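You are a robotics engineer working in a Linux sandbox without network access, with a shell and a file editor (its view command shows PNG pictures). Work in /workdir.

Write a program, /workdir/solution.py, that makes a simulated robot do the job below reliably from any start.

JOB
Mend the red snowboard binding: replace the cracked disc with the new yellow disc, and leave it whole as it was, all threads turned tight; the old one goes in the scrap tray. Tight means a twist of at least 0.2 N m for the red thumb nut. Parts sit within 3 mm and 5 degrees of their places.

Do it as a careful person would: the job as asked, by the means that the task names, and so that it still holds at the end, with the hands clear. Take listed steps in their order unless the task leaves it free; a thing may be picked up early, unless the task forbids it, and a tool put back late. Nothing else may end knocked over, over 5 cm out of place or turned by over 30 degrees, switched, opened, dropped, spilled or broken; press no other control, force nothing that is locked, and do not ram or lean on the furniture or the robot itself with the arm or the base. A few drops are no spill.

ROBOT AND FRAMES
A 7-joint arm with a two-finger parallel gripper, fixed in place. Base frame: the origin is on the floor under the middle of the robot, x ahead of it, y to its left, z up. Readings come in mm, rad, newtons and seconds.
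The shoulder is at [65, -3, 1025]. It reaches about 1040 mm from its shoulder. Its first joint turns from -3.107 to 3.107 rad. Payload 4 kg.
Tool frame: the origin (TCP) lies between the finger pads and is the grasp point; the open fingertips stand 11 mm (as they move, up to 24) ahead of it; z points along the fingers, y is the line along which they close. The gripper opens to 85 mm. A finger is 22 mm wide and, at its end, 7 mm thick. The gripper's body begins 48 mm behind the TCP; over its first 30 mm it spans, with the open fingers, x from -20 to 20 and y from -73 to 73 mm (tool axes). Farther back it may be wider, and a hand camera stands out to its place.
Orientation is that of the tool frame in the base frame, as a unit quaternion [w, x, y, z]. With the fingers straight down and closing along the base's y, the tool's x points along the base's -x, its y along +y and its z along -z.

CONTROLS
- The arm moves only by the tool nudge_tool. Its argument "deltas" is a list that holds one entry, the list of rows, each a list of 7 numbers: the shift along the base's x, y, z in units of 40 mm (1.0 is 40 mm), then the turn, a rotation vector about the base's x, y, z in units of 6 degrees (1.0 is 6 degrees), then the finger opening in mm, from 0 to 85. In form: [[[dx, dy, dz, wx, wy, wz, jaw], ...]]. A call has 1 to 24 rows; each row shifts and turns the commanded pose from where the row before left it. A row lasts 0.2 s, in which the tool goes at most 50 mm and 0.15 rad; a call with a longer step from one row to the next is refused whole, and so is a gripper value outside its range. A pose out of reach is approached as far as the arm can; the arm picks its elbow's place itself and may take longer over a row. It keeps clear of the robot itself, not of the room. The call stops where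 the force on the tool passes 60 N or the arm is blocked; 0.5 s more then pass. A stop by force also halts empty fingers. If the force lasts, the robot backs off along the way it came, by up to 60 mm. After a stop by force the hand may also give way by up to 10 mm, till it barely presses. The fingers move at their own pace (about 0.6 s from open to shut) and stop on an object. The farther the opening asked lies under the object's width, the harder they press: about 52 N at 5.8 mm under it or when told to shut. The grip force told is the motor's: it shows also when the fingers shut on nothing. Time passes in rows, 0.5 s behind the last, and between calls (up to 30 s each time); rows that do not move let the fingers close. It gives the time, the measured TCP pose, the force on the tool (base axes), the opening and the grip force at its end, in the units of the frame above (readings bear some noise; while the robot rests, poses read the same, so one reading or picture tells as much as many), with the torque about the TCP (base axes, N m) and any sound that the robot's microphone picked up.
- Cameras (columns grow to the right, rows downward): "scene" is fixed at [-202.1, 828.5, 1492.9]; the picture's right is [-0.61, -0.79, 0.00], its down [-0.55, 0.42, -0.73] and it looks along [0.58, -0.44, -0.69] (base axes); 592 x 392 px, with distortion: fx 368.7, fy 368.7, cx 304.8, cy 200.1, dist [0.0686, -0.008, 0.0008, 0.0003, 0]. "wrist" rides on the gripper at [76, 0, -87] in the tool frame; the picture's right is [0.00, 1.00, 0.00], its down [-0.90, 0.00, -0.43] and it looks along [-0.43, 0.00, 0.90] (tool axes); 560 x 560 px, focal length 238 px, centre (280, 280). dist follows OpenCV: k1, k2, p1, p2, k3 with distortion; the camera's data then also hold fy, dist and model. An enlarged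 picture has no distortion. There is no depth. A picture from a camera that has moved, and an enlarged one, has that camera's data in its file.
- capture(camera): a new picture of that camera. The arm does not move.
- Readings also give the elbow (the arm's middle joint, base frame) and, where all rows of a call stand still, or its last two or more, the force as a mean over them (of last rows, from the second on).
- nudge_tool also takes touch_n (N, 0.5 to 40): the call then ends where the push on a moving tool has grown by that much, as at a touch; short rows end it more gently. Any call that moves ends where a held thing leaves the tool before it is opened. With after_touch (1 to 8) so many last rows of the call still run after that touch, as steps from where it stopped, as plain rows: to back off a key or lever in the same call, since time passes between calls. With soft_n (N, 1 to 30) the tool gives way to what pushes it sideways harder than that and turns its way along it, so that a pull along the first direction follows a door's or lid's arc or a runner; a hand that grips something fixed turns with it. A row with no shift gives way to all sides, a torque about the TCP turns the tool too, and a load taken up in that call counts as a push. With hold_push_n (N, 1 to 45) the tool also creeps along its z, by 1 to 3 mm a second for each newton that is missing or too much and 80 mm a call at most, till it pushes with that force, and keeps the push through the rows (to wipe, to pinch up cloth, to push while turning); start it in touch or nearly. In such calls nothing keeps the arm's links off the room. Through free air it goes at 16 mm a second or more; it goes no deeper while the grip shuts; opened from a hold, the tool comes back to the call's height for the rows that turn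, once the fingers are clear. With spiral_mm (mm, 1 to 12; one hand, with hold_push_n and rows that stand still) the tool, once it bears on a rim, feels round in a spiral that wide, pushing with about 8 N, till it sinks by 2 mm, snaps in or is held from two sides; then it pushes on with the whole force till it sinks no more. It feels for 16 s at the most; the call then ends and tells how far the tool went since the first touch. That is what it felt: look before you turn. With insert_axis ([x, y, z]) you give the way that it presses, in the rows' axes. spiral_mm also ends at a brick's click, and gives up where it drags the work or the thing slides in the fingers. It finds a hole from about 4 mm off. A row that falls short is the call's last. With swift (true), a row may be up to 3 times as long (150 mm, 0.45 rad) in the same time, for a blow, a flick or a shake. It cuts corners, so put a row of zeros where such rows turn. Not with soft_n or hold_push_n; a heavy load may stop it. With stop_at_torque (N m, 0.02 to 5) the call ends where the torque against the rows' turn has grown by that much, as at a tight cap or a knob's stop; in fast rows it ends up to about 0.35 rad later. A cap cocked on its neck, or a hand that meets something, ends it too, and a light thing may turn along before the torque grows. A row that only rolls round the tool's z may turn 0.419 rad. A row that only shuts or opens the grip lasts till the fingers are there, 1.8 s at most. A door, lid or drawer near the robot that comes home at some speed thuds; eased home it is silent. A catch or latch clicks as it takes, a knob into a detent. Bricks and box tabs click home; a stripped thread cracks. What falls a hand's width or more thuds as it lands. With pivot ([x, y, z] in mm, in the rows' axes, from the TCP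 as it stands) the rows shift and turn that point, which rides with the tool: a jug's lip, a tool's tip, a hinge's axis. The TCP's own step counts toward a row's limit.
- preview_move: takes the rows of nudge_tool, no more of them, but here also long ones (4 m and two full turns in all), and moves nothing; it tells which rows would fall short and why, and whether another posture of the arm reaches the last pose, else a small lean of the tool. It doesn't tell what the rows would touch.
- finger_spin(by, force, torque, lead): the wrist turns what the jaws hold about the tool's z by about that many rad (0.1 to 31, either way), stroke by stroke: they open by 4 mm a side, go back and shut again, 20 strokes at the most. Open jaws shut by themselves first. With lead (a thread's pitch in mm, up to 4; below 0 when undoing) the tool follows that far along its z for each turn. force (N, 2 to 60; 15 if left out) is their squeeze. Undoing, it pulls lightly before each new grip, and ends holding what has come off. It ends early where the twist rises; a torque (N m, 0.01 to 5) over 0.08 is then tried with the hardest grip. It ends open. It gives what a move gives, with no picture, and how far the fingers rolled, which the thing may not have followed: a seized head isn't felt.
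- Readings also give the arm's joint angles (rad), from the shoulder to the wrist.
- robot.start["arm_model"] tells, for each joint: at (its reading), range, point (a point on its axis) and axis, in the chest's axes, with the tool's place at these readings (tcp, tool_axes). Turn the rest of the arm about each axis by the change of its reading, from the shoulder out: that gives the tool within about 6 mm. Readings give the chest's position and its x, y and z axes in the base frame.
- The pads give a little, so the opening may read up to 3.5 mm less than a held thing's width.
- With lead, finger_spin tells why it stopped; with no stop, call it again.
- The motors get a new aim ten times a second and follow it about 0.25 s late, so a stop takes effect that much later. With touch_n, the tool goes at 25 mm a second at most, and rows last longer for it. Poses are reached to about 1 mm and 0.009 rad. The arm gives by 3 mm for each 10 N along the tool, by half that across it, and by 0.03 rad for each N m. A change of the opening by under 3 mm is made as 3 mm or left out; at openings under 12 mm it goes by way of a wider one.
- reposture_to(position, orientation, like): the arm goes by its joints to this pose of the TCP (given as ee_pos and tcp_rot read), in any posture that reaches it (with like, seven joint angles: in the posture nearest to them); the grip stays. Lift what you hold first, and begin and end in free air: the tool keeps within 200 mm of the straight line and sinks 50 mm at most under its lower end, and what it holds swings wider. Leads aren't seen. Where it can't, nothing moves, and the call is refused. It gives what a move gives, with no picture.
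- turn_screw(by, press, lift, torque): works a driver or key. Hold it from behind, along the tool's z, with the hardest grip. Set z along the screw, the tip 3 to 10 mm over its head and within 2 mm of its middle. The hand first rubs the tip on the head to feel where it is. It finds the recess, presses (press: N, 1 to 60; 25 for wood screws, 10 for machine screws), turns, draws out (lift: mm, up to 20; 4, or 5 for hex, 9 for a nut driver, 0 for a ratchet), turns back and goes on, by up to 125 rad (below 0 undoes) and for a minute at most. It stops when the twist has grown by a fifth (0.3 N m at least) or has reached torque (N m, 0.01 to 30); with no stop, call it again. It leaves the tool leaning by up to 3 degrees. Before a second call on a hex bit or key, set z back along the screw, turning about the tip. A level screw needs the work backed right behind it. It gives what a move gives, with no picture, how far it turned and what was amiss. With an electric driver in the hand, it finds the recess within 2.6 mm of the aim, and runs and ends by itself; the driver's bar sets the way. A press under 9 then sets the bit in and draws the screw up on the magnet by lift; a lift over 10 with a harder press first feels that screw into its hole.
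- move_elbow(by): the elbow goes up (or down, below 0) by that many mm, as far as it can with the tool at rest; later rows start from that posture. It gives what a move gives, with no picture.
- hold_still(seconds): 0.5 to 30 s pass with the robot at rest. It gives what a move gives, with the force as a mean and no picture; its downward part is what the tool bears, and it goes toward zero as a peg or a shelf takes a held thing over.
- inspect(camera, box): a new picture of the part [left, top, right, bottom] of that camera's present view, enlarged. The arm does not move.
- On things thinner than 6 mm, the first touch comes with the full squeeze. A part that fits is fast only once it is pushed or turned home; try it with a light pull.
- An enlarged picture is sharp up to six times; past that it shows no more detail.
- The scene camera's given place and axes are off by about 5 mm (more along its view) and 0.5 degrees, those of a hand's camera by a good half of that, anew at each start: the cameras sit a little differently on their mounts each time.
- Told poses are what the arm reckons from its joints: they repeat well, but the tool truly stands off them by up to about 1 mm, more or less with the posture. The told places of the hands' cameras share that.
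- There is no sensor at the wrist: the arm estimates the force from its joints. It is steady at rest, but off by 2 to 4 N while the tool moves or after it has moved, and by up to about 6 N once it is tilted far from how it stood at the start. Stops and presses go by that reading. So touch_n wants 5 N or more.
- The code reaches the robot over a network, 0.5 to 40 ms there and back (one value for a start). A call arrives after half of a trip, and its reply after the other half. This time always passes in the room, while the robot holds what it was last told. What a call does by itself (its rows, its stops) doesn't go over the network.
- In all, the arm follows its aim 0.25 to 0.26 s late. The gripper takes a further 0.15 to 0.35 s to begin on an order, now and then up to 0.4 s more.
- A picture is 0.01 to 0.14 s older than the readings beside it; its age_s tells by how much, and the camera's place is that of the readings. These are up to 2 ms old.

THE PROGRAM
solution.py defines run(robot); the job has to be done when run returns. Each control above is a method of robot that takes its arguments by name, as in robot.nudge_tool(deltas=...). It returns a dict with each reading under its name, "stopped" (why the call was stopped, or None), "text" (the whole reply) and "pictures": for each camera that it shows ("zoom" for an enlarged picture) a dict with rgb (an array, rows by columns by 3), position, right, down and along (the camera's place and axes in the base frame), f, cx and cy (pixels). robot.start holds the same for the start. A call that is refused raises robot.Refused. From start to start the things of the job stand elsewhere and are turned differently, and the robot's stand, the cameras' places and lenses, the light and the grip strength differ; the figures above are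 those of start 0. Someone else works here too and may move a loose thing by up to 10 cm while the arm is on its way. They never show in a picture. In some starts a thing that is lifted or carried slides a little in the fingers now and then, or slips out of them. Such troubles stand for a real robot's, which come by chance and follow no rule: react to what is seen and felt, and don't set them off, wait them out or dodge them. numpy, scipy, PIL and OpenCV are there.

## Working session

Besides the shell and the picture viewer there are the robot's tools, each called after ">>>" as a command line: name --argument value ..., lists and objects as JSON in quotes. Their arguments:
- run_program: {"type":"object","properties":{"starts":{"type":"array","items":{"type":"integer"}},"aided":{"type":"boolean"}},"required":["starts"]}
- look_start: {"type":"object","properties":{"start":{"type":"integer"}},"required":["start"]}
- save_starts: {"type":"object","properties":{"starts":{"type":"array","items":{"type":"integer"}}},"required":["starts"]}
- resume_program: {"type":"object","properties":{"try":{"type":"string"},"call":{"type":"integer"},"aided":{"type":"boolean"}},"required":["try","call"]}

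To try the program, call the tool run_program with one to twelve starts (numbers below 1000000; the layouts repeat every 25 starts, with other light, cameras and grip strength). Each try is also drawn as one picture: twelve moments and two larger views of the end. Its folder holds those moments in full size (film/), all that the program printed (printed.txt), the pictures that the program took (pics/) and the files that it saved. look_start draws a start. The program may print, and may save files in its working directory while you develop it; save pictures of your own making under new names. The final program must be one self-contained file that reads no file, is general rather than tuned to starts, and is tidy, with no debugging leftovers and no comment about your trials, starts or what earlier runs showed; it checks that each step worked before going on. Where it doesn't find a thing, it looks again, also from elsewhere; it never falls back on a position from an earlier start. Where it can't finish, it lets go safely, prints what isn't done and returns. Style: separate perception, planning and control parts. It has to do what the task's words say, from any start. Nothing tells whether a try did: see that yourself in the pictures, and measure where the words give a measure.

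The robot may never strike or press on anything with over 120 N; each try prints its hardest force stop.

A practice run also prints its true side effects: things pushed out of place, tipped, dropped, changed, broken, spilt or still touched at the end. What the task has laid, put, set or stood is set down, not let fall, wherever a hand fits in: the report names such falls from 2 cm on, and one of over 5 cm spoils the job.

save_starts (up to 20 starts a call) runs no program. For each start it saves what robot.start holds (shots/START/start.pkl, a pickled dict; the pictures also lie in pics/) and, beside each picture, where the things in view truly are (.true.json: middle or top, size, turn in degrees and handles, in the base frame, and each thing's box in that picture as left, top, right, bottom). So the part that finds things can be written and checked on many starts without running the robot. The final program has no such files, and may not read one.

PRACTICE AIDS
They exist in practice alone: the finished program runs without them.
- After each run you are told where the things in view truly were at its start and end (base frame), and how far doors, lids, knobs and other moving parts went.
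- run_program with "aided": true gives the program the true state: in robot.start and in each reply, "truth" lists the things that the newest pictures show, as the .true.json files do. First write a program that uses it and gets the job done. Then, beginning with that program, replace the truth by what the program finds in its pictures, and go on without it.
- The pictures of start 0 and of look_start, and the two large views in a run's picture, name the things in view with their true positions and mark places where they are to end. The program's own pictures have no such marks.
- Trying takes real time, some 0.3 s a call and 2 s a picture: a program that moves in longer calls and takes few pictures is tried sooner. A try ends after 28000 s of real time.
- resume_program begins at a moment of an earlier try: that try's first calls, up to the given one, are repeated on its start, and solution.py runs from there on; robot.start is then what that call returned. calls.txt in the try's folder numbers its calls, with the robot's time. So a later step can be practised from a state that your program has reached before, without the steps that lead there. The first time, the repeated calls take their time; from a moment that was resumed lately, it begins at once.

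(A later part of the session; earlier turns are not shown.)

```bash
cd /workdir; cat src/d_vision.py src/e_eyes.py
```

```text
# ================================================================ perception: pictures and model fits

HUES = {RED: 3, YELLOW: 4, BEIGE: 5, PALE: 6}


def hue_scores(rgb):
    """How red, yellow, beige and pale each pixel is, from 0 to 1."""
    r, g, b = np.moveaxis(rgb, -1, 0)
    red = (r - g - np.abs(g - b)) / (r + 25)
    yellow = (g - b - 0.6 * np.abs(r - g)) / (np.maximum(r, g) + 25)
    beige = np.minimum(yellow * 2.2, (0.42 - yellow) * 4)
    light = np.maximum(np.maximum(r, g), b)
    pale = np.minimum((np.minimum(np.minimum(r, g), b) / (light + 1) - 0.74) / 0.1, (light - 100) / 40)
    return np.clip(np.dstack([red / 0.45, (yellow - 0.1) / 0.25, beige / 0.35, pale]), 0, 1)


class View:
    """A picture with its pinhole camera; `tool` and `jaw` tell where the hand stood in it."""

    def __init__(self, picture, pose, balance=(1, 1, 1), tool=None, jaw=None):
        self.pose, self.tool, self.jaw = pose, tool, jaw
        self.f = float(picture["f"])
        self.centre = np.array([picture["cx"], picture["cy"]], float) - 0.5
        rgb = np.asarray(picture["rgb"])[..., :3]
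        if picture.get("dist") is not None:
            lens = np.array([[self.f, 0, self.centre[0]], [0, picture.get("fy", self.f), self.centre[1]], [0, 0, 1]])
            plain = lens.copy()
            plain[1, 1] = self.f
            rgb = cv2.undistort(rgb, lens, np.array(picture["dist"], float), None, plain)
        rgb = cv2.GaussianBlur(rgb.astype(np.float32), (0, 0), 0.6) * np.float32(balance)
        self.image = np.dstack([rgb, hue_scores(rgb)]).astype(np.float32)
        self.size = np.array(rgb.shape[1::-1])

    def hue(self, material):
        return self.image[..., HUES[material]]

    def pixels(self, local):
        """Pixels of points given in the camera's frame."""
        return local[..., :2] / np.maximum(local[..., 2:], 1e-3) * self.f + self.centre

    def project(self, points):
        return self.pixels(apply(inv(self.pose), points))

    def rays(self, pixels):
        flat = (np.asarray(pixels, float) - self.centre) / self.f
        return np.concatenate([flat, np.ones(flat.shape[:-1] + (1,))], -1)

    def on_level(self, pixels, z):
        """Where the pixels' rays meet the level z."""
        rays = self.rays(pixels) @ self.pose[:3, :3].T
        return self.pose[:3, 3] + rays * (z - self.pose[2, 3]) / np.minimum(rays[..., 2:], -1e-3)

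    def scale(self, point):
        """Pixels per mm at that point."""
        return self.f / max(apply(inv(self.pose), point)[2], 20)

    def holds(self, pixels, margin=0):
        return np.all((pixels >= margin) & (pixels <= self.size - 1 - margin), axis=-1)

    def sample(self, pixels):
        """Colour and hue scores at an array (n, m, 2) of pixel places."""
        where = np.asarray(pixels, np.float32)
        return np.dstack([cv2.remap(part, where, None, cv2.INTER_LINEAR, borderMode=cv2.BORDER_REPLICATE)
                          for part in (self.image[..., :3], self.image[..., 3:])])

    def hand(self):
        return [] if self.tool is None else [(hand_mesh(round(self.jaw), 1), self.tool)]


class Cover:
    """Tells which surface of a set of placed meshes a camera's rays meet first."""

    def __init__(self, view, bodies):
        corners, materials = [np.zeros((0, 3, 3))], [np.zeros(0, int)]
        for mesh, pose in bodies:
            triangles = apply(inv(view.pose) @ pose, mesh.points)[mesh.faces]
            facing = np.linalg.det(triangles) < -1e-6
            corners.append(triangles[facing])
            materials.append(mesh.materials[facing])
        corners = np.concatenate(corners)
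        self.view = view
        self.materials = np.append(np.concatenate(materials), OPEN_AIR)
        self.walls = np.cross(corners, np.roll(corners, -1, axis=1)).astype(np.float32)
        self.volumes = np.linalg.det(corners).astype(np.float32)

    def first(self, pixels):
        """Depth and material of the nearest surface at each pixel."""
        rays = self.view.rays(pixels).astype(np.float32)
        a, b, c = (rays @ self.walls[:, k].T for k in range(3))
        depth = np.full((len(rays), len(self.materials)), 1e6, np.float32)
        depth[:, -1] = 1e5
        row, face = np.nonzero((a <= 0) & (b <= 0) & (c <= 0))
        depth[row, face] = self.volumes[face] / np.minimum(a[row, face] + b[row, face] + c[row, face], -1e-6)
        nearest = depth.argmin(1)
        return depth[np.arange(len(rays)), nearest], self.materials[nearest]

    def chart(self, grid):
        """The material seen at each point of a grid of pixels."""
        parts = np.array_split(grid.reshape(-1, 2), grid.size // 8000 + 1)
        return np.concatenate([self.first(part)[1] for part in parts]).reshape(grid.shape[:2])


class Outline:
    """Points on the visible contours of one placed mesh, and the picture's edges next to them."""

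    def __init__(self, view, mesh, pose, cover, spacing=4.0):
        local = apply(inv(view.pose) @ pose, mesh.points)
        facing = np.linalg.det(local[mesh.faces]) < 0
        pair = facing[mesh.edge_faces]
        chosen = (pair[:, 0] != pair[:, 1]) & (local[mesh.edges, 2].min(1) > 15)
        edges = mesh.edges[chosen]
        faces = np.where(pair[chosen, 0], mesh.edge_faces[chosen, 0], mesh.edge_faces[chosen, 1])
        flat = view.pixels(local)
        along = flat[edges[:, 1]] - flat[edges[:, 0]]
        normals = unit(along[:, ::-1] * (1, -1))
        inward = flat[mesh.faces[faces]].mean(1) - flat[edges[:, 0]]
        normals *= np.where((normals * inward).sum(1) > 0, -1, 1)[:, None]
        ends = np.concatenate([[0], np.cumsum(np.minimum(np.linalg.norm(along, axis=1), 600))])
        marks = np.arange(spacing / 2, ends[-1], max(spacing, ends[-1] / 900))
        which = np.searchsorted(ends, marks) - 1
        share = ((marks - ends[which]) / np.diff(ends)[which])[:, None]
        seen = local[edges[which, 0]] * (1 - share) + local[edges[which, 1]] * share
        pixels, normals = view.pixels(seen), normals[which]
        outside = cover.first(pixels + 2.5 * normals)
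        keep = (view.holds(pixels, 4) & (cover.first(pixels)[0] > seen[:, 2] - 0.7)
                & (outside[1] != HAND) & (outside[1] != mesh.materials[faces[which]])
                & ((outside[0] > seen[:, 2] - 8) | (outside[1] == OPEN_AIR)))
        self.view, self.ends, self.share = view, edges[which][keep], share[keep]
        self.points = mesh.points[self.ends[:, 0]] * (1 - self.share) + mesh.points[self.ends[:, 1]] * self.share
        self.pixels, self.normals = pixels[keep], normals[keep]
        self.inside, self.outside = mesh.materials[faces[which]][keep], outside[1][keep]
        self.hued = np.isin(self.inside, list(HUES)) | np.isin(self.outside, list(HUES))
        self.hued &= ~np.isin(self.inside, (SLOT, METAL)) & (self.outside != METAL)
        self.found = np.zeros(len(self.points), bool)
        self.targets = self.pixels

    def search(self, reach):
        """Find each point's edge within `reach` pixels: by hue where a side has one, else by contrast."""
        if not len(self.points):
            return self
        step = 0.5 if reach <= 8 else 1.0
        gap = 2
        offsets = np.arange(-round(reach / step) - 3 * gap, round(reach / step) + 3 * gap + 1) * step
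        line = self.pixels[:, None] + self.normals[:, None] * offsets[:, None]
        across = self.normals[:, None, ::-1] * (1, -1)
        profile = sum(self.view.sample(line + k * across) for k in (-1.2, 0, 1.2)) / 3
        contrast = np.linalg.norm(profile[:, gap:-3 * gap, :3] - profile[:, 3 * gap:-gap, :3], axis=2)
        drop = profile[:, :-4 * gap] - profile[:, 4 * gap:]
        offsets = offsets[2 * gap:-2 * gap]
        strength = contrast / (25 + 0.3 * profile[:, 2 * gap:-2 * gap, :3].max(2))
        for side, sign in ((self.outside, -1), (self.inside, 1)):
            for material, channel in HUES.items():
                rows = self.hued & (side == material)
                strength[rows] = sign * drop[rows, :, channel]
        rows = np.arange(len(strength))
        best = (strength * np.exp(-0.5 * (offsets / reach) ** 2)).argmax(1)
        near = np.abs(offsets - offsets[best, None]) <= 1.6
        peak = np.where(near, contrast, 0).argmax(1)
        inner = np.clip(peak, 1, len(offsets) - 2)
        before, top, after = (contrast[rows, inner + k] for k in (-1, 0, 1))
        fraction = np.clip(0.5 * (after - before) / np.maximum(2 * top - before - after, 1e-3), -1, 1)
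        self.targets = self.pixels + self.normals * (offsets[inner] + fraction * step)[:, None]
        self.found = (strength[rows, best] > 0.2) & (peak == inner) & (self.hued | (reach <= 4))
        return self

    def misses(self, in_camera):
        """Pixel distances to the found edges if the mesh has this pose in the camera's frame."""
        return ((self.view.pixels(apply(in_camera, self.points)) - self.targets) * self.normals).sum(1)


def solve(residuals, values, spread, scale, rounds=3):
    """Robust Gauss-Newton; `spread` is how far each unknown is expected to lie from zero."""
    values, prior = np.array(values, float), np.diag(1 / np.square(spread))
    for _ in range(rounds):
        now = residuals(values)
        slopes = np.stack([(residuals(values + 0.01 * axis) - now) / 0.01 for axis in np.eye(len(values))], 1)
        weights = 1 / (1 + (now / scale) ** 2) / max(scale, 1.5) ** 2
        values -= np.linalg.solve(slopes.T @ (slopes * weights[:, None]) + prior,
                                  slopes.T @ (weights * now) + prior @ values)
    return values


def fit(views, mesh, pose, others, spread, reach, pivot=None, camera_spread=None):
    """Move a mesh from `pose` until its outlines lie on the pictures' edges, up to `reach` mm away.

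    `spread` tells how far it may shift and turn in the frame `pivot`; with `camera_spread` the
    views' camera is moved on its mount as well.  Gives the pose, the share of the outline that
    agrees, and the camera's correction.
    """
    pivot = shift(*apply(pose, mesh.middle)) if pivot is None else pivot
    relative, cameras = inv(pivot) @ pose, [view.pose for view in views]
    spread = np.concatenate([spread, camera_spread or []])
    values = np.zeros(len(spread))

    def split(values):
        return pivot @ screw(values[:6]) @ relative, screw(values[6:]) if camera_spread else HOME

    def misses(values):
        pose, mount = split(values)
        return np.concatenate([outline.misses(inv(camera @ mount) @ pose)[outline.found]
                               for outline, camera in zip(outlines, cameras)])

    reaches = [reach * 0.6 ** step for step in range(12) if reach * 0.6 ** step > 1] + [1, 1]
    for reach in reaches:
        outlines, widths = [], []
        for view in views:
            widths.append(max(3.0, reach * view.scale(pivot[:3, 3])))
            cover = Cover(view, [(mesh, pose)] + others + view.hand())
            outlines.append(Outline(view, mesh, pose, cover).search(widths[-1]))
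        if sum(outline.found.sum() for outline in outlines) < 12:
            return pose, 0.0, HOME
        values = solve(misses, values, spread, max(widths) / 4)
        pose, mount = split(values)
        for view, camera in zip(views, cameras):
            view.pose = camera @ mount
    agrees = [(outline.found & (np.abs(outline.misses(inv(view.pose) @ pose)) < width / 2))[outline.hued]
              for outline, view, width in zip(outlines, views, widths)]
    agrees = np.concatenate(agrees)
    return pose, float(agrees.sum() / (len(agrees) + 5)), mount


def pixel_grid(middle, pitch, count):
    steps = np.arange(-count, count + 1) * pitch
    return np.stack(np.meshgrid(middle[0] + steps, middle[1] + steps), -1)


def grown(mask, radius):
    disc = cv2.getStructuringElement(cv2.MORPH_ELLIPSE, (2 * radius + 1,) * 2)
    return cv2.dilate(mask.astype(np.uint8), disc).astype(np.float32)


def unexplained(view, material, others, grid, pitch):
    """On a grid of pixels: the hue that neither known things nor the hand account for, and where one can tell."""
    chart = Cover(view, others + view.hand()).chart(grid)
    known = np.isin(chart, (material, HAND, SUN, DECK if material == PALE else SUN))
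    clear = (1 - grown(known, 1)) * view.holds(grid)
    hue = cv2.GaussianBlur(view.hue(material), (0, 0), max(pitch / 2.5, 0.3))
    return cv2.remap(hue, grid.astype(np.float32), None, cv2.INTER_LINEAR) * clear, clear


def spots(view, mesh, material, others, level, allowed, count=6):
    """Points at about that level where the view shows most of the hue unexplained."""
    pitch = 3
    grid = pixel_grid(view.size / 2, pitch, view.size.max() // (2 * pitch))
    hue = unexplained(view, material, others, grid, pitch)[0]
    points = view.on_level(grid, level)
    hue = np.where(allowed(points) & (hue > 0.45), hue, 0)
    found = []
    for _ in range(count):
        row, column = np.unravel_index(cv2.GaussianBlur(hue, (0, 0), 3).argmax(), hue.shape)
        near = np.linalg.norm(points - points[row, column], axis=2) < 1.4 * mesh.radius
        if hue[near].sum() < 2:
            break
        found.append(np.average(points[near], axis=0, weights=hue[near]))
        hue[near] = 0
    return found


def first_met(view, bodies, point):
    """The point, or a place just over whatever known thing hides it from the camera."""
    depth = Cover(view, bodies).first(view.project([point]))[0][0]
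    local = apply(inv(view.pose), point)
    return apply(view.pose, local * min(1, (depth - 5) / local[2]))


class Matcher:
    """Slides the picture of a mesh over the hue that one view shows round a point."""

    def __init__(self, view, mesh, material, others, point):
        self.view, self.mesh, self.material, self.point = view, mesh, material, point
        self.pitch = max(1.25 * mesh.radius * view.scale(point) / 36, 0.7)
        self.count = int(1.25 * mesh.radius * view.scale(point) / self.pitch) + 4
        self.grid = pixel_grid(view.project(point), self.pitch, 2 * self.count)
        self.hue, self.clear = unexplained(view, material, others, self.grid, self.pitch)

    def best(self, turn):
        """For the mesh turned this way: the best likeness, 0 to 1, and the ray on which its middle then lies."""
        inner = slice(self.count, -self.count)
        pose = shift(*self.point) @ turn @ shift(*-self.mesh.middle)
        chart = Cover(self.view, [(self.mesh, pose)]).chart(self.grid[inner, inner])
        shape = cv2.GaussianBlur((chart == self.material).astype(np.float32), (0, 0), 0.6)
        shared, shown, round_it = (cv2.matchTemplate(image, template, cv2.TM_CCORR) for image, template in (
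            (self.hue, shape), (self.clear, shape), (self.hue, grown(chart != OPEN_AIR, 4))))
        likeness = 2 * shared / (0.75 * shown + 0.25 * shape.sum() + round_it + 3)
        row, column = np.unravel_index(likeness.argmax(), likeness.shape)
        ray = self.view.pose[:3, :3] @ self.view.rays(self.grid[row + self.count, column + self.count])
        return float(likeness[row, column]), unit(ray)


def guesses(views, mesh, material, others, point, turns, level=None):
    """Poses near a point for each of the turns, the likeliest first; `level` is the height of the mesh's middle."""
    matchers = [Matcher(view, mesh, material, others, point) for view in views]
    found = []
    for turn in turns:
        scores, rays = zip(*(matcher.best(turn) for matcher in matchers))
        across = [np.eye(3) - np.outer(ray, ray) for ray in rays]
        upright = np.diag([0, 0, 1e-3 if level is None else 1e3])
        pull = sum(plane @ view.pose[:3, 3] for plane, view in zip(across, views))
        middle = np.linalg.solve(sum(across) + upright, pull + upright @ (0, 0, point[2] if level is None else level))
        found.append((float(np.mean(scores)), shift(*middle) @ turn @ shift(*-mesh.middle)))
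    return sorted(found, key=lambda guess: -guess[0])
ON_LEVEL = [8, 8, 0.3, 0.3, 0.3, 8]
UPRIGHT = [10, 10, 10, 0.3, 0.3, 15]
ANYHOW = [10, 10, 10, 15, 15, 15]
IN_FINGERS = [6, 0.7, 6, 2, 8, 2]
ARM_ERROR = [1, 1, 1, 0.1, 0.1, 0.1]
CERTAIN, SURE, SURE_IN_HAND = 0.82, 0.7, 0.55     # shares of an outline that must agree


def recognise(views, mesh, material, others, point, turns, spread, level=None, tries=4):
    """The best pose of a mesh near a point, starting from the given turns, and how well it agrees."""
    poses = [fit(views, mesh, pose, others, spread, mesh.radius / 8 + 2)[0]
             for _, pose in guesses(views, mesh, material, others, point, turns, level)[:tries]]
    return max(((pose, agreement_of(views, mesh, pose, others)) for pose in poses), key=lambda found: found[1])


def agreement_of(views, mesh, pose, others):
    """How well the views that show a mesh agree with this pose, if each may be off as far as the arm can be."""
    shown = [view for view in views if is_in_sight(view, mesh, pose, others)]
    return float(np.mean([fit([view], mesh, pose, others, ARM_ERROR, 2.5)[1] for view in shown] or 0))


def is_in_sight(view, mesh, pose, others):
    """Whether a fair part of a mesh in this pose lies in the picture and is not hidden by other things."""
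    local = apply(inv(view.pose) @ pose, mesh.cloud[::len(mesh.cloud) // 200])
    pixels = view.pixels(local)
    return np.mean(view.holds(pixels) & (Cover(view, others + view.hand()).first(pixels)[0] > local[:, 2] - 2)) > 0.4


def recognise_anyhow(views, mesh, material, others, point):
    """Like `recognise`, for a thing that may have fallen over in any way."""
    def likeliest(turns, count, angle):
        poses = [pose for _, pose in guesses(views, mesh, material, others, point, turns)]
        poses.sort(key=partial(is_sunk, mesh))
        return distinct([shift(*-pose[:3, 3]) @ pose for pose in poses], count, angle)

    turns = all_turns()
    for keep, step in ((24, 12), (16, 8), (10, 5)):
        best = likeliest(turns, keep, 2 * step)
        turns = best + [spin(step * axis) @ turn for turn in best for axis in np.vstack([np.eye(3), -np.eye(3)])]
    pose, agreement = recognise(views, mesh, material, others, point, likeliest(turns, 8, 15), ANYHOW, tries=8)
    return pose, 0.0 if is_sunk(mesh, pose) else agreement


def identify(views, mesh, material, others, point):
    """The pose of a loose thing near a point, and how well it agrees; in doubt it lies right side up."""
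    evidence = views, mesh, material, others, point
    pose, agreement = recognise(*evidence, yaws(360, 8), UPRIGHT, tries=6)
    gap = heights_over_ground(mesh, pose).min()
    stands = -8 < gap < 2.5
    upright = raised(pose, -gap * stands), agreement
    if stands and agreement > CERTAIN:
        return upright
    fallen = recognise_anyhow(*evidence)
    lean = shift(*-fallen[0][:3, 3]) @ fallen[0] @ (HOME if tilt_of(fallen[0]) < 90 else DOWNWARD)
    leaning = recognise(*evidence, [lean @ turn for turn in yaws(360, 8)], ANYHOW)
    doubts = 0, 0.04, 0.04 if tilt_of(fallen[0]) < 135 else 0.09
    return max(zip((upright, leaning, fallen), doubts), key=lambda pair: pair[0][1] - pair[1])[0]


def heights_over_ground(mesh, pose):
    points = apply(pose, mesh.cloud[::10])
    return points[:, 2] - ground(points)


def is_sunk(mesh, pose):
    """Whether a mesh in this pose would lie in the board or the table rather than on them."""
    return np.mean(heights_over_ground(mesh, pose) < -12) > 0.15


def distinct(turns, count, angle):
    """The first so many turns that differ from each other by more than an angle."""
    kept = []
    for turn in turns:
        if len(kept) < count and all(apart(turn, other)[1] > angle for other in kept):
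            kept.append(turn)
    return kept


def find_binding(view, mesh, level, allowed):
    """The pose of the whole binding standing at about that level, or None."""
    found = [guesses([view], mesh, RED, [], point, yaws(360), level + mesh.middle[2])[0]
             for point in spots(view, mesh, RED, [], level + mesh.middle[2], allowed)]
    likeness, pose = max(found, key=lambda guess: guess[0], default=(0, None))
    return fit([view], mesh, pose, [], [20, 20, 10, 0.05, 0.05, 10], 15)[0] if likeness > 0.55 else None


def find_in_hand(view, mesh, pose, others):
    """The pose of a held mesh that may have slid and swung from `pose`, and how well it agrees."""
    best = (pose, 0.0)
    for swing in (0, 7, -7, 15, -15, 25, -25, 35, -35, 45, -45):
        for slide in (0, 7, 14, 21, 28):
            start = shift(0, 0, -slide) @ view.tool @ rot_y(swing) @ inv(view.tool) @ pose
            found = fit([view], mesh, start, others, IN_FINGERS, 5, pivot=view.tool)[:2]
            best = max(best, found, key=lambda found: found[1])
            if best[1] > SURE:
                return best
    return best


def grey_balance(views, bodies):
    """Gains for red, green and blue that make the grey surfaces look grey."""
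    colours = []
    for view in views:
        grid = pixel_grid(view.size / 2, 6, 45)
        colours.append(view.sample(grid)[Cover(view, bodies + view.hand()).chart(grid) == GREY, :3])
    grey = np.median(np.vstack(colours), axis=0)
    return grey.mean() / grey


def camera_pose(picture):
    pose = shift(*picture["position"])
    pose[:3, :3] = np.transpose([picture["right"], picture["down"], picture["along"]])
    return pose


class Eyes:
    """Takes pictures and knows where they were taken from."""

    def __init__(self, arm):
        self.arm, self.lens = arm, arm.robot.start["pictures"]["wrist"]
        self.mount = inv(arm.tool) @ camera_pose(self.lens)
        self.balance = np.ones(3)

    def scene(self):
        picture = self.arm.robot.capture(camera="scene")["pictures"]["scene"]
        return View(picture, inv(self.arm.frame) @ camera_pose(picture))

    def wrist(self, points=None, spare=12):
        """The hand camera's whole view, or an enlargement of the points with some mm to spare."""
        self.arm.rest(1)
        camera = self.arm.tool @ self.mount
        if points is None:
            reply = self.arm.robot.capture(camera="wrist")
        else:
            reply = self.arm.robot.inspect(camera="wrist", box=self.box(apply(inv(camera), points), spare))
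        picture = reply["pictures"]["wrist" if points is None else "zoom"]
        return View(picture, camera, self.balance, self.arm.tool, self.arm.width)

    def box(self, local, spare):
        """A square of the view round points given in the camera's frame."""
        size = min(np.shape(self.lens["rgb"])[:2])
        scale = self.lens["f"] / np.maximum(local[:, 2:], 30)
        pixels = local[:, :2] * scale + (self.lens["cx"], self.lens["cy"])
        low, high = np.clip((pixels - spare * scale).min(0), 0, size), np.clip((pixels + spare * scale).max(0), 0, size)
        side = int(np.clip((high - low).max(), size / 6, size - 2))
        corner = np.clip((low + high - side) / 2, 0, size - side).astype(int).tolist()
        return corner + [corner[0] + side, corner[1] + side]
```

```bash
cd /workdir; cat src/a_head.py src/g_arm.py; cat dev/dbg.py dev/core.py
```

```text
"""Replace the cracked disc of the red snowboard binding by the yellow one.

Lengths are in mm, angles in degrees, poses are 4 x 4 matrices.  The bench frame has its origin
on the board's top under the middle of the disc, x toward the heel, y toward the nose and z up.
Each part is modelled in that frame as it sits in the whole binding, so "in place" is the identity.
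"""
from collections import namedtuple
from contextlib import suppress
from functools import cached_property, lru_cache, partial

import cv2
import numpy as np
from scipy.interpolate import CubicSpline
from scipy.spatial import cKDTree
from scipy.spatial.transform import Rotation


class Trouble(Exception):
    """A step did not work and could not be put right."""


class Slipped(Exception):
    """The part is no longer in the fingers."""


# ================================================================ geometry

HOME = np.eye(4)


def ranked(costs, things):
    return sorted(zip(costs, things), key=lambda pair: pair[0])


def shift(x=0.0, y=0.0, z=0.0):
    pose = np.eye(4)
    pose[:3, 3] = x, y, z
    return pose


def spin(vector):
    """Rotation by a rotation vector given in degrees."""
    pose = np.eye(4)
    pose[:3, :3] = cv2.Rodrigues(np.radians(np.array(vector, float)))[0]
    return pose


def rot_x(angle):
    return spin((angle, 0, 0))


def rot_y(angle):
    return spin((0, angle, 0))


def rot_z(angle):
    return spin((0, 0, angle))


def yaws(period, step=15):
    return [rot_z(yaw) for yaw in range(0, period, step)]


def all_turns(count=72, step=24):
    """Turns spread evenly over all the ways in which a thing can lie."""
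    return [rot_z(yaw) @ rot_y(np.degrees(np.arccos(1 - (2 * k + 1) / count))) @ rot_z(137.5 * k)
            for k in range(count) for yaw in range(0, 360, step)]


def screw(values):
    """The pose made of a shift and a rotation vector, six numbers in all."""
    return shift(*values[:3]) @ spin(values[3:])


def inv(pose):
    return np.linalg.inv(pose)


def apply(pose, points):
    return np.asarray(points, float) @ pose[:3, :3].T + pose[:3, 3]


def about(point, turn):
    """The rotation `turn` made about a point."""
    return shift(*point) @ turn @ shift(*-np.asarray(point, float))


def rotvec(pose):
    return Rotation.from_matrix(pose[:3, :3]).as_rotvec(degrees=True)


def length(vector):
    return float(np.linalg.norm(vector))


def unit(vectors):
    vectors = np.asarray(vectors, float)
    return vectors / np.maximum(np.linalg.norm(vectors, axis=-1, keepdims=True), 1e-9)


def heading(vector):
    return float(np.degrees(np.arctan2(vector[1], vector[0])))


def tilt_of(pose):
    return float(np.degrees(np.arccos(np.clip(pose[2, 2], -1, 1))))


def wrap(angle, period=360):
    return (angle + period / 2) % period - period / 2


def raised(pose, height):
    return shift(0, 0, height) @ pose


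def backed(tool, distance):
    return tool @ shift(0, 0, -distance)


def apart(first, second, point=(0, 0, 0)):
    """How far two poses differ: in mm at a point of theirs, and in degrees."""
    return length(apply(first, point) - apply(second, point)), length(rotvec(first @ inv(second)))


def within(first, second, distance, angle, point=(0, 0, 0)):
    return bool(np.all(np.less(apart(first, second, point), (distance, angle))))
# ================================================================ control: the arm

class Arm:
    """Moves the tool and keeps the latest readings, all in the frame `self.frame`."""

    GIVE = np.array([0.15, 0.15, 0.3])      # mm per newton, in the tool's axes

    def __init__(self, robot):
        self.robot, self.frame, self.reply = robot, HOME, robot.start
        self.reach = Reach(np.add(self.reply["chest position"], (60, 0, 0)))
        self.aim, self.jaw, self.sounds = self.tool, 85.0, []

    @property
    def tool(self):
        pose = shift(*self.reply["ee_pos"])
        pose[:3, :3] = Rotation.from_quat(np.roll(self.reply["tcp_rot"], -1)).as_matrix()
        return inv(self.frame) @ pose

    @property
    def force(self):
        return self.frame[:3, :3].T @ self.reply["wrist_force"]

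    @property
    def width(self):
        return float(self.reply["grip_width"])

    @property
    def is_tangled(self):
        """Whether the shoulder or the wrist has gone over to its mirror posture."""
        _, shoulder, _, _, forearm, _, _ = np.degrees(self.reply["joint angles"])
        return shoulder < 0 or abs(forearm) > 100

    def reframe(self, frame):
        """Go over to a frame given in the present one."""
        self.frame, self.aim = self.frame @ frame, inv(frame) @ self.aim
        self.reach.post = apply(inv(frame), self.reach.post)

    def note(self, reply):
        """Take in a reply; returns why the call ended early, or None."""
        self.reply = reply
        self.sounds += [line for line in reply["text"].splitlines() if line.startswith("heard")]
        if reply["stopped"]:
            self.aim = self.tool
            if "left the tool" in reply["stopped"]:
                raise Slipped
        return reply["stopped"]

    def heard(self, sound):
        return any(sound in line for line in self.sounds)

    def deltas(self, poses):
        """The rows that lead from the present aim through the poses."""
        rows = []
        for last, pose in zip([self.aim] + poses, poses):
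            offset, turn = pose[:3, 3] - last[:3, 3], rotvec(pose @ inv(last))
            rows.append([*self.frame[:3, :3] @ offset / 40, *self.frame[:3, :3] @ turn / 6, self.jaw])
        return [np.array(rows).tolist()]

    def send(self, poses, **options):
        """Run through the poses; returns why that ended early, or None."""
        for first in range(0, len(poses), 24):
            batch = poses[first:first + 24]
            deltas, self.aim = self.deltas(batch), batch[-1]
            stopped = self.note(self.robot.nudge_tool(deltas=deltas, **options))
            if stopped:
                return stopped
        return None

    def move(self, goal, step=20.0, **options):
        return self.send(self.reach.route(self.aim, goal, step), **options)

    def rest(self, rows=2, **options):
        return self.send([self.aim] * rows, **options)

    def set_jaw(self, opening):
        self.jaw = float(opening)
        self.rest(1)

    def path(self, corners, step):
        return [pose for start, corner in zip([self.aim] + corners, corners)
                for pose in self.reach.route(start, corner, step) + [corner]]

    def can_travel(self, corners):
        """Whether the arm, in its present posture, would get through all these poses."""
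        poses = self.path(corners, 60)
        samples = poses[::-(len(poses) // 24 + 1)][::-1]
        return "would fall short" not in self.robot.preview_move(deltas=self.deltas(samples))["text"]

    def untangle(self):
        """Take the plain posture, with the elbow up and the wrist bent down, at the pose that the tool has."""
        outward = heading(self.frame[:3, :3] @ (self.tool[:3, 3] - self.reach.post))
        plain = np.radians([outward, 16, 0, 77, 0, 25, self.reach.twist(self.tool)]).tolist()
        with suppress(self.robot.Refused):
            self.note(self.robot.reposture_to(position=self.reply["ee_pos"], orientation=self.reply["tcp_rot"],
                                              like=plain))
        self.aim = self.tool

    def travel(self, corners, step):
        """Go through free air by way of these poses."""
        if self.send(self.path(corners, step)):
            self.move(raised(self.aim, 20))
            raise Trouble("something is in the arm's way")
        sag = self.reach.elbow_sag(self.tool, apply(inv(self.frame), self.reply["elbow"]))
        if sag > 30:
            self.note(self.robot.move_elbow(by=float(sag - 5)))
        if not within(self.tool, self.aim, 3, 2):
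            self.settle(corners[-1])

    def settle(self, goal):
        """Come to a pose nearby in free air as exactly as the arm can."""
        self.move(goal)
        for _ in range(3):
            self.rest(1)
            if within(self.tool, goal, 0.45, 0.3):
                break
            error, gain = inv(goal) @ self.tool, 1 if apart(self.tool, goal)[0] > 2 else 0.75
            self.aim = goal @ screw(gain * np.append(error[:3, 3], rotvec(error)))
            self.move(goal)

    def feel(self, goal, force=7):
        """Go slowly toward a pose till something is touched; returns how far short of it the tool is."""
        self.move(goal, 4, touch_n=force)
        return apart(self.tool, goal)[0]

    def ease(self):
        """Give way till the tool no longer presses or pulls."""
        for _ in range(4):
            if length(self.force) < 6:
                break
            self.move(self.aim @ shift(*self.GIVE * (self.force @ self.aim[:3, :3])))
        self.aim = self.tool

    def press(self, most=50):
        """Push down ever harder till something snaps home; returns whether it did."""
        for wanted in (22, 32, 42, most, most, most):
            if self.heard("snap") or self.force[2] > most - 3:
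                break
            if self.move(raised(self.aim, -max(wanted - self.force[2], 3) * 0.3), 3):
                break
        self.ease()
        return self.heard("snap")

    def is_held_down(self):
        """Try with a light pull whether what the fingers hold is fast."""
        start, height = self.aim, self.tool[2, 3]
        self.move(raised(start, 5))
        if self.tool[2, 3] > height + 2.5:
            return False
        self.move(start)
        return True

    def roll_to(self, twist, rise=0.0, **options):
        """Roll the upright tool about its own axis to that twist, rising by `rise` first."""
        start, turn = raised(self.aim, rise), twist - self.reach.twist(self.aim)
        count = int(abs(turn) / 22) + 1
        return self.send([start] + [start @ rot_z(-turn * k / count) for k in range(1, count + 1)], **options)

    def tighten(self, torque):
        """Turn what lies between the fingers clockwise to that torque; returns whether it was reached."""
        for _ in range(4):
            self.note(self.robot.finger_spin(by=15, force=30, torque=torque, lead=PITCH))
            self.aim, self.jaw = self.tool, self.width
            if "torque asked for" in self.reply["text"]:
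                return True
        return False
# ---- debugging harness (never part of the final program)
import pickle, time, functools, traceback
np.set_printoptions(suppress=True, linewidth=200, precision=1)
LOG=open('log.txt','w')
DBG = dict(job=None, n=0, truth={}, depth=0, t0=time.time())
def pp(P): return 'None' if P is None else f"{P[:3,3].round(1)}{rotvec(P).round(1)}".replace('  ',' ')
def say(*a):
    j=DBG['job']; print(f"[{j.arm.reply['time_s']:.0f}]"+' '*DBG['depth'],*a,flush=True,file=LOG)
def state():
    a=DBG['job'].arm; lean,fac=lean_and_facing(a.tool)
    return f"p={a.tool[:3,3]} l={lean[:2].round()} f={fac:.0f} F={a.force.round()} w={a.width}"
TN={'strap':'red strap','highback':'red highback','footbed':'red-striped footbed','thumb nut':'red thumb nut','cracked disc':'cracked disc','yellow disc':'yellow disc','scrap tray':'bind scrap','baseplate':'red baseplate'}
def true_of(part):
    a=DBG['job'].arm; out=[]
    for x in DBG['truth'] or []:
        if x['name'].startswith(TN.get(part.name,'?')):
            out.append((apply(inv(a.frame),x.get('centre',x.get('top'))),x))
    if not out or part.pose is None: return ''
    c,x=min(out,key=lambda o:length(o[0]-part.middle))
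    return f"TRUTH-err {(part.middle-c).round(1)} dyaw {wrap(heading((a.frame@part.pose)[:3,0])-x.get('yaw',0),90):.1f} tilt {tilt_of(part.pose):.1f}/{x.get('tilt')}"
class Spy:
    def __init__(s,r): s.r=r; s.start=r.start; s.Refused=r.Refused
    def __getattr__(s,n):
        f=getattr(s.r,n)
        def g(**k):
            r=f(**k)
            if r.get('truth') and n in('capture','inspect'):
                t=r['truth']; DBG['truth']=t['things'] if isinstance(t,dict) else t
            if n=='move_elbow': say('move_elbow',k,np.degrees(r['joint angles']).round())
            if n not in('capture','inspect','preview_move'):
                ex=[l[:130] for l in r['text'].split('\n') if l and not l.startswith(('time_s','ee_pos','tcp_rot','wrist_','grip_w','grasp_f','joint a','elbow','chest','truth','joints allow','mean force','stops so far'))]; ex=[l.split('; the commanded')[0].replace('changed by as much as was asked','touch') for l in ex]
                if ex and DBG['job']: print(f"[{r['time_s']:.0f}]"+' '*DBG['depth'],'  !',' | '.join(ex).replace('the force on the tool','F'),flush=True,file=LOG)
            return r
        return g
def overlay(views,bodies,name):
    ims=[]
    for v in views:
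        im=np.ascontiguousarray((255*(np.clip(v.image[...,:3],0,255)/255)**.8).astype(np.uint8))
        cov=Cover(v,bodies+v.hand())
        if bodies:
            o=Outline(v,*bodies[0],cov)
            for q in o.pixels: cv2.circle(im,tuple(q.round().astype(int).tolist()),1,(0,255,0),-1)
        ims.append(im)
    cv2.imwrite(name+'.jpg',np.hstack(ims)[...,::-1],[cv2.IMWRITE_JPEG_QUALITY,80])
def dump(tag,views,mesh,pose,others,**extra):
    DBG['n']+=1; name=f"{DBG['n']:03d}_{tag}"; j=DBG['job']
    overlay(views,([(mesh,pose)] if pose is not None else [])+list(others),name)
    pickle.dump(dict(views=[dict(pic=v.pic,pose=v.pose,tool=v.tool,jaw=v.jaw,balance=v.balance) for v in views],pose=pose,frame=j.arm.frame,post=j.reach.post,
        parts=[(p.name,p.pose) for p in j.bench.parts],truth=DBG['truth'],load=j.load and j.load.name,**extra),open(name+'.pkl','wb'))
    return name[:3]
_vi=View.__init__
def _v(s,picture,pose,balance=(1,1,1),tool=None,jaw=None): _vi(s,picture,pose,balance,tool,jaw); s.pic=picture; s.balance=balance; DBG['view']=s
View.__init__=_v
_fit=fit
def fit(*a,**k):
    r=_fit(*a,**k); DBG['fit']=(a[0],a[1],r[0],a[3],r[1],a[2]); return r
_rec=recognise
def recognise(views,mesh,material,others,point,*a,**k):
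    t=time.time(); r=_rec(views,mesh,material,others,point,*a,**k); say('recognise',dump('rec',views,mesh,r[0],others,point=point,material=material),np.round(point),pp(r[0]),round(r[1],2),f'{time.time()-t:.0f}s'); return r
_fih=find_in_hand
def find_in_hand(view,mesh,pose,others):
    r=_fih(view,mesh,pose,others); d=inv(view.tool)@r[0]@inv(pose)@view.tool
    say('in-hand',dump('hand',[view],mesh,r[0],others,start=pose),'moved',pp(d),round(r[1],2)); return r
_spots=spots
def spots(view,mesh,material,others,*a,**k):
    r=_spots(view,mesh,material,others,*a,**k)
    if DBG['job'] and not DBG.get('quiet'): say('spots',dump('spots',[view],mesh,None,[],material=material),[p.round().tolist() for p in r])
    return r
def trace(cls,name,after=None,before=True):
    if not hasattr(cls,name): return
    f=getattr(cls,name)
    @functools.wraps(f)
    def g(s,*a,**k):
        if before: say(name,*[x.name for x in a if isinstance(x,Part)])
        DBG['depth']+=1
        try: r=f(s,*a,**k)
        except Exception as e:
            DBG['depth']-=1
            if not getattr(e,'said',0): say('EXC in',name,repr(e),state()); e.said=1
            raise
        DBG['depth']-=1
        if after: after(s,r,*a)
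        return r
    setattr(cls,name,g)
def _conf(s,r,part,*a):
    if 'fit' in DBG and part.pose is not None:
        v,m,p,o,ag,p0=DBG['fit']; say('confirm',part.name,dump('conf',v,m,p,o,start=p0),r,round(ag,2),'moved',np.round(apart(p,p0,m.middle),1),pp(p),true_of(part))
def _cal(s,r,*a):
    v,m,p,o,ag,p0=DBG['fit']; say('calibrate',dump('cal',v,m,HOME,o),pp(p),round(ag,2),'post',s.reach.post.round(),'z',s.arm.frame[2,3].round(2),true_of(s.bench.baseplate))
trace(Worker,'calibrate',_cal,False); trace(Worker,'confirm',_conf,False)
trace(Worker,'search',lambda s,r,p,*a:say('found',pp(p.pose),true_of(p))); trace(Worker,'bring')
trace(Worker,'take',lambda s,r,p,t:say('take',r,'cost',round(t.cost),state(),'goal',pp(t.goal)),False)
trace(Worker,'sight_load',lambda s,r:say('  load',pp(s.load.pose),true_of(s.load)),False)
trace(Worker,'let_go',lambda s,r,*a:say('let go',state()),False)
for n in ('press','is_held_down','tighten','feel'): trace(Arm,n,lambda s,r,*a,n=n:say(n,np.round(r,1) if n=='feel' else r,state()),False)
def _tr(s,r,*a):
    sag=s.reach.elbow_sag(s.tool,apply(inv(s.frame),s.reply['elbow']))
    if sag>20: say('sag',round(sag),np.degrees(s.reply['joint angles']).round(),state())
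trace(Arm,'travel',_tr,False)
trace(Worker,'find_tray',lambda s,r:say('tray',pp(s.bench.tray.pose),true_of(s.bench.tray)))
trace(Worker,'lower_into',lambda s,r,*a:say('lower_into',r,state()),False)
_ji=Job.__init__
def _j(s,robot): _ji(s,robot); DBG['job']=s
Job.__init__=_j
_run=run
def run(robot):
    try: _run(Spy(robot))
    except Exception: traceback.print_exc(); traceback.print_exc(file=LOG)
    print('real',round(time.time()-DBG['t0']),'cpu',round(time.process_time()))
for n in ('lift','set_down'): trace(Worker,n,lambda s,r,*a,n=n:r or say(n,'FAILED',state()),False)
for n in ('start_thread','screw_on','seat','click_home'): trace(Job,n,lambda s,r,*a,n=n:say(n,r if r else 'FAILED'),False)
trace(Job,'measure_baseplate',lambda s,r:say('baseplate',pp(s.bench.baseplate.pose)),False)
trace(Worker,'put_aside'); trace(Worker,'make_room')
trace(Part,'mistrust',lambda s,r,g:say('MISSED',s.name,g.width,DBG.get('shut')),False)
trace(Arm,'set_jaw',lambda s,r,o:DBG.update(shut=s.width) if o==0 else 0,False)
_so=Planner.stopover
def _s(s,part,goals):
    t=time.time(); r=_so(s,part,goals); say('STOPOVER',part.name,pp(part.pose),'->',r and (pp(r.goal),pp(r.grip.pose),round(r.cost)),f'{time.time()-t:.0f}s'); return r
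Planner.stopover=_s
trace(Arm,'untangle',lambda s,r:say('UNTANGLED',np.degrees(s.reply['joint angles']).round(),state()),False)
trace(Arm,'can_travel',lambda s,r,c:r or say('CANNOT TRAVEL',np.degrees(s.reply['joint angles']).round(),state(),pp(c[-1])),False)
import sys, types, glob, pickle
sys.path.insert(0,'/workdir/dev')
import numpy as np, cv2
np.set_printoptions(suppress=True, precision=2, linewidth=200)
S=types.ModuleType('S')
exec(compile(''.join(open(f).read() for f in sorted(glob.glob('/workdir/src/*.py'))),'S','exec'),S.__dict__)
def draw(view, bodies, scale=1, outl=None, hand=False):
    im=(255*(np.clip(view.image[...,:3],0,255)/255)**.75).astype(np.uint8)
    im=cv2.resize(im,None,fx=scale,fy=scale,interpolation=cv2.INTER_CUBIC)
    cov=S.Cover(view,list(bodies)+view.hand())
    for m,p in bodies:
        o=S.Outline(view,m,p,cov)
        for q,h in zip(o.pixels,o.hued): cv2.circle(im,tuple(((q+.5)*scale-.5).round().astype(int).tolist()),1 if scale>1 else 0,(0,255,0) if h else (0,255,255),-1)
    if hand:
        g=np.stack(np.meshgrid(np.arange(0,560,5),np.arange(0,560,5)),-1).reshape(-1,2)
        for q in g[cov.first(g)[1]==S.HAND]: cv2.circle(im,tuple((q*scale).astype(int).tolist()),0,(255,0,255),-1)
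    return im
def sheet(ims, cols=3, f='/workdir/pics/m.png'):
    h=max(i.shape[0] for i in ims); w=max(i.shape[1] for i in ims)
    W=np.zeros((h*((len(ims)+cols-1)//cols),w*cols,3),np.uint8)
    for k,i in enumerate(ims): W[(k//cols)*h:(k//cols)*h+i.shape[0],(k%cols)*w:(k%cols)*w+i.shape[1]]=i
    cv2.imwrite(f,W[...,::-1])

MOUNT=np.eye(4); MOUNT[:3,:3]=np.array([[0,1,0],[-.9029,0,-.4299],[-.4299,0,.9029]]).T; MOUNT[:3,3]=76.3,0,-86.8
def told(pic):
    C=np.eye(4); C[:3,:3]=np.array([pic['right'],pic['down'],pic['along']]).T; C[:3,3]=pic['position']; return C
def load(f,mount=MOUNT,frame=np.eye(4),balance=(1,1,1)):
    d=pickle.load(open(f,'rb')); T=S.inv(frame)@d['tool']
    scene=d['pic']['rgb'].shape[0]!=560
    v=S.View(d['pic'],S.inv(d['frame']@frame)@told(d['pic']) if scene else T@mount,balance,T,d['jaw']); v.d=d; return v
def pp(P): return f"{P[:3,3].round(2)} {S.rotvec(P).round(2)}"
def case(f):
    d=pickle.load(open(f,'rb')); d['V']=[S.View(v['pic'],v['pose'],v['balance'],v['tool'],v['jaw']) for v in d['views']]
    b=S.Bench()
    for p,(n,pose) in zip(b.parts,d['parts']): p.pose=pose
    d['bench']=b; d['T']={x['name']:x for x in d['truth'] or []}; return d
def agree_im(d, mesh=None, k=0):
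    b=d['bench']; v=d['V'][k]; pose=d['pose']
    part=min((p for p in b.parts[1:] if p.pose is not None),key=lambda p:np.abs(p.pose-pose).sum()+(0 if mesh is None or p.name==mesh else 1e6))
    cov=S.Cover(v,[(part.mesh,pose)]+b.bodies(part)+v.hand()); w=max(3.0,v.scale(S.apply(pose,part.mesh.middle)))
    o=S.Outline(v,part.mesh,pose,cov).search(w); ok=o.found&(np.abs(o.misses(S.inv(v.pose)@pose))<w/2)
    im=np.ascontiguousarray((255*(np.clip(v.image[...,:3],0,255)/255)**.8).astype(np.uint8))
    for q,g,h in zip(o.pixels,ok,o.hued):
        if h: cv2.circle(im,tuple(q.round().astype(int).tolist()),1 if g else 2,(0,255,0) if g else (0,0,255),-1)
    return im
```

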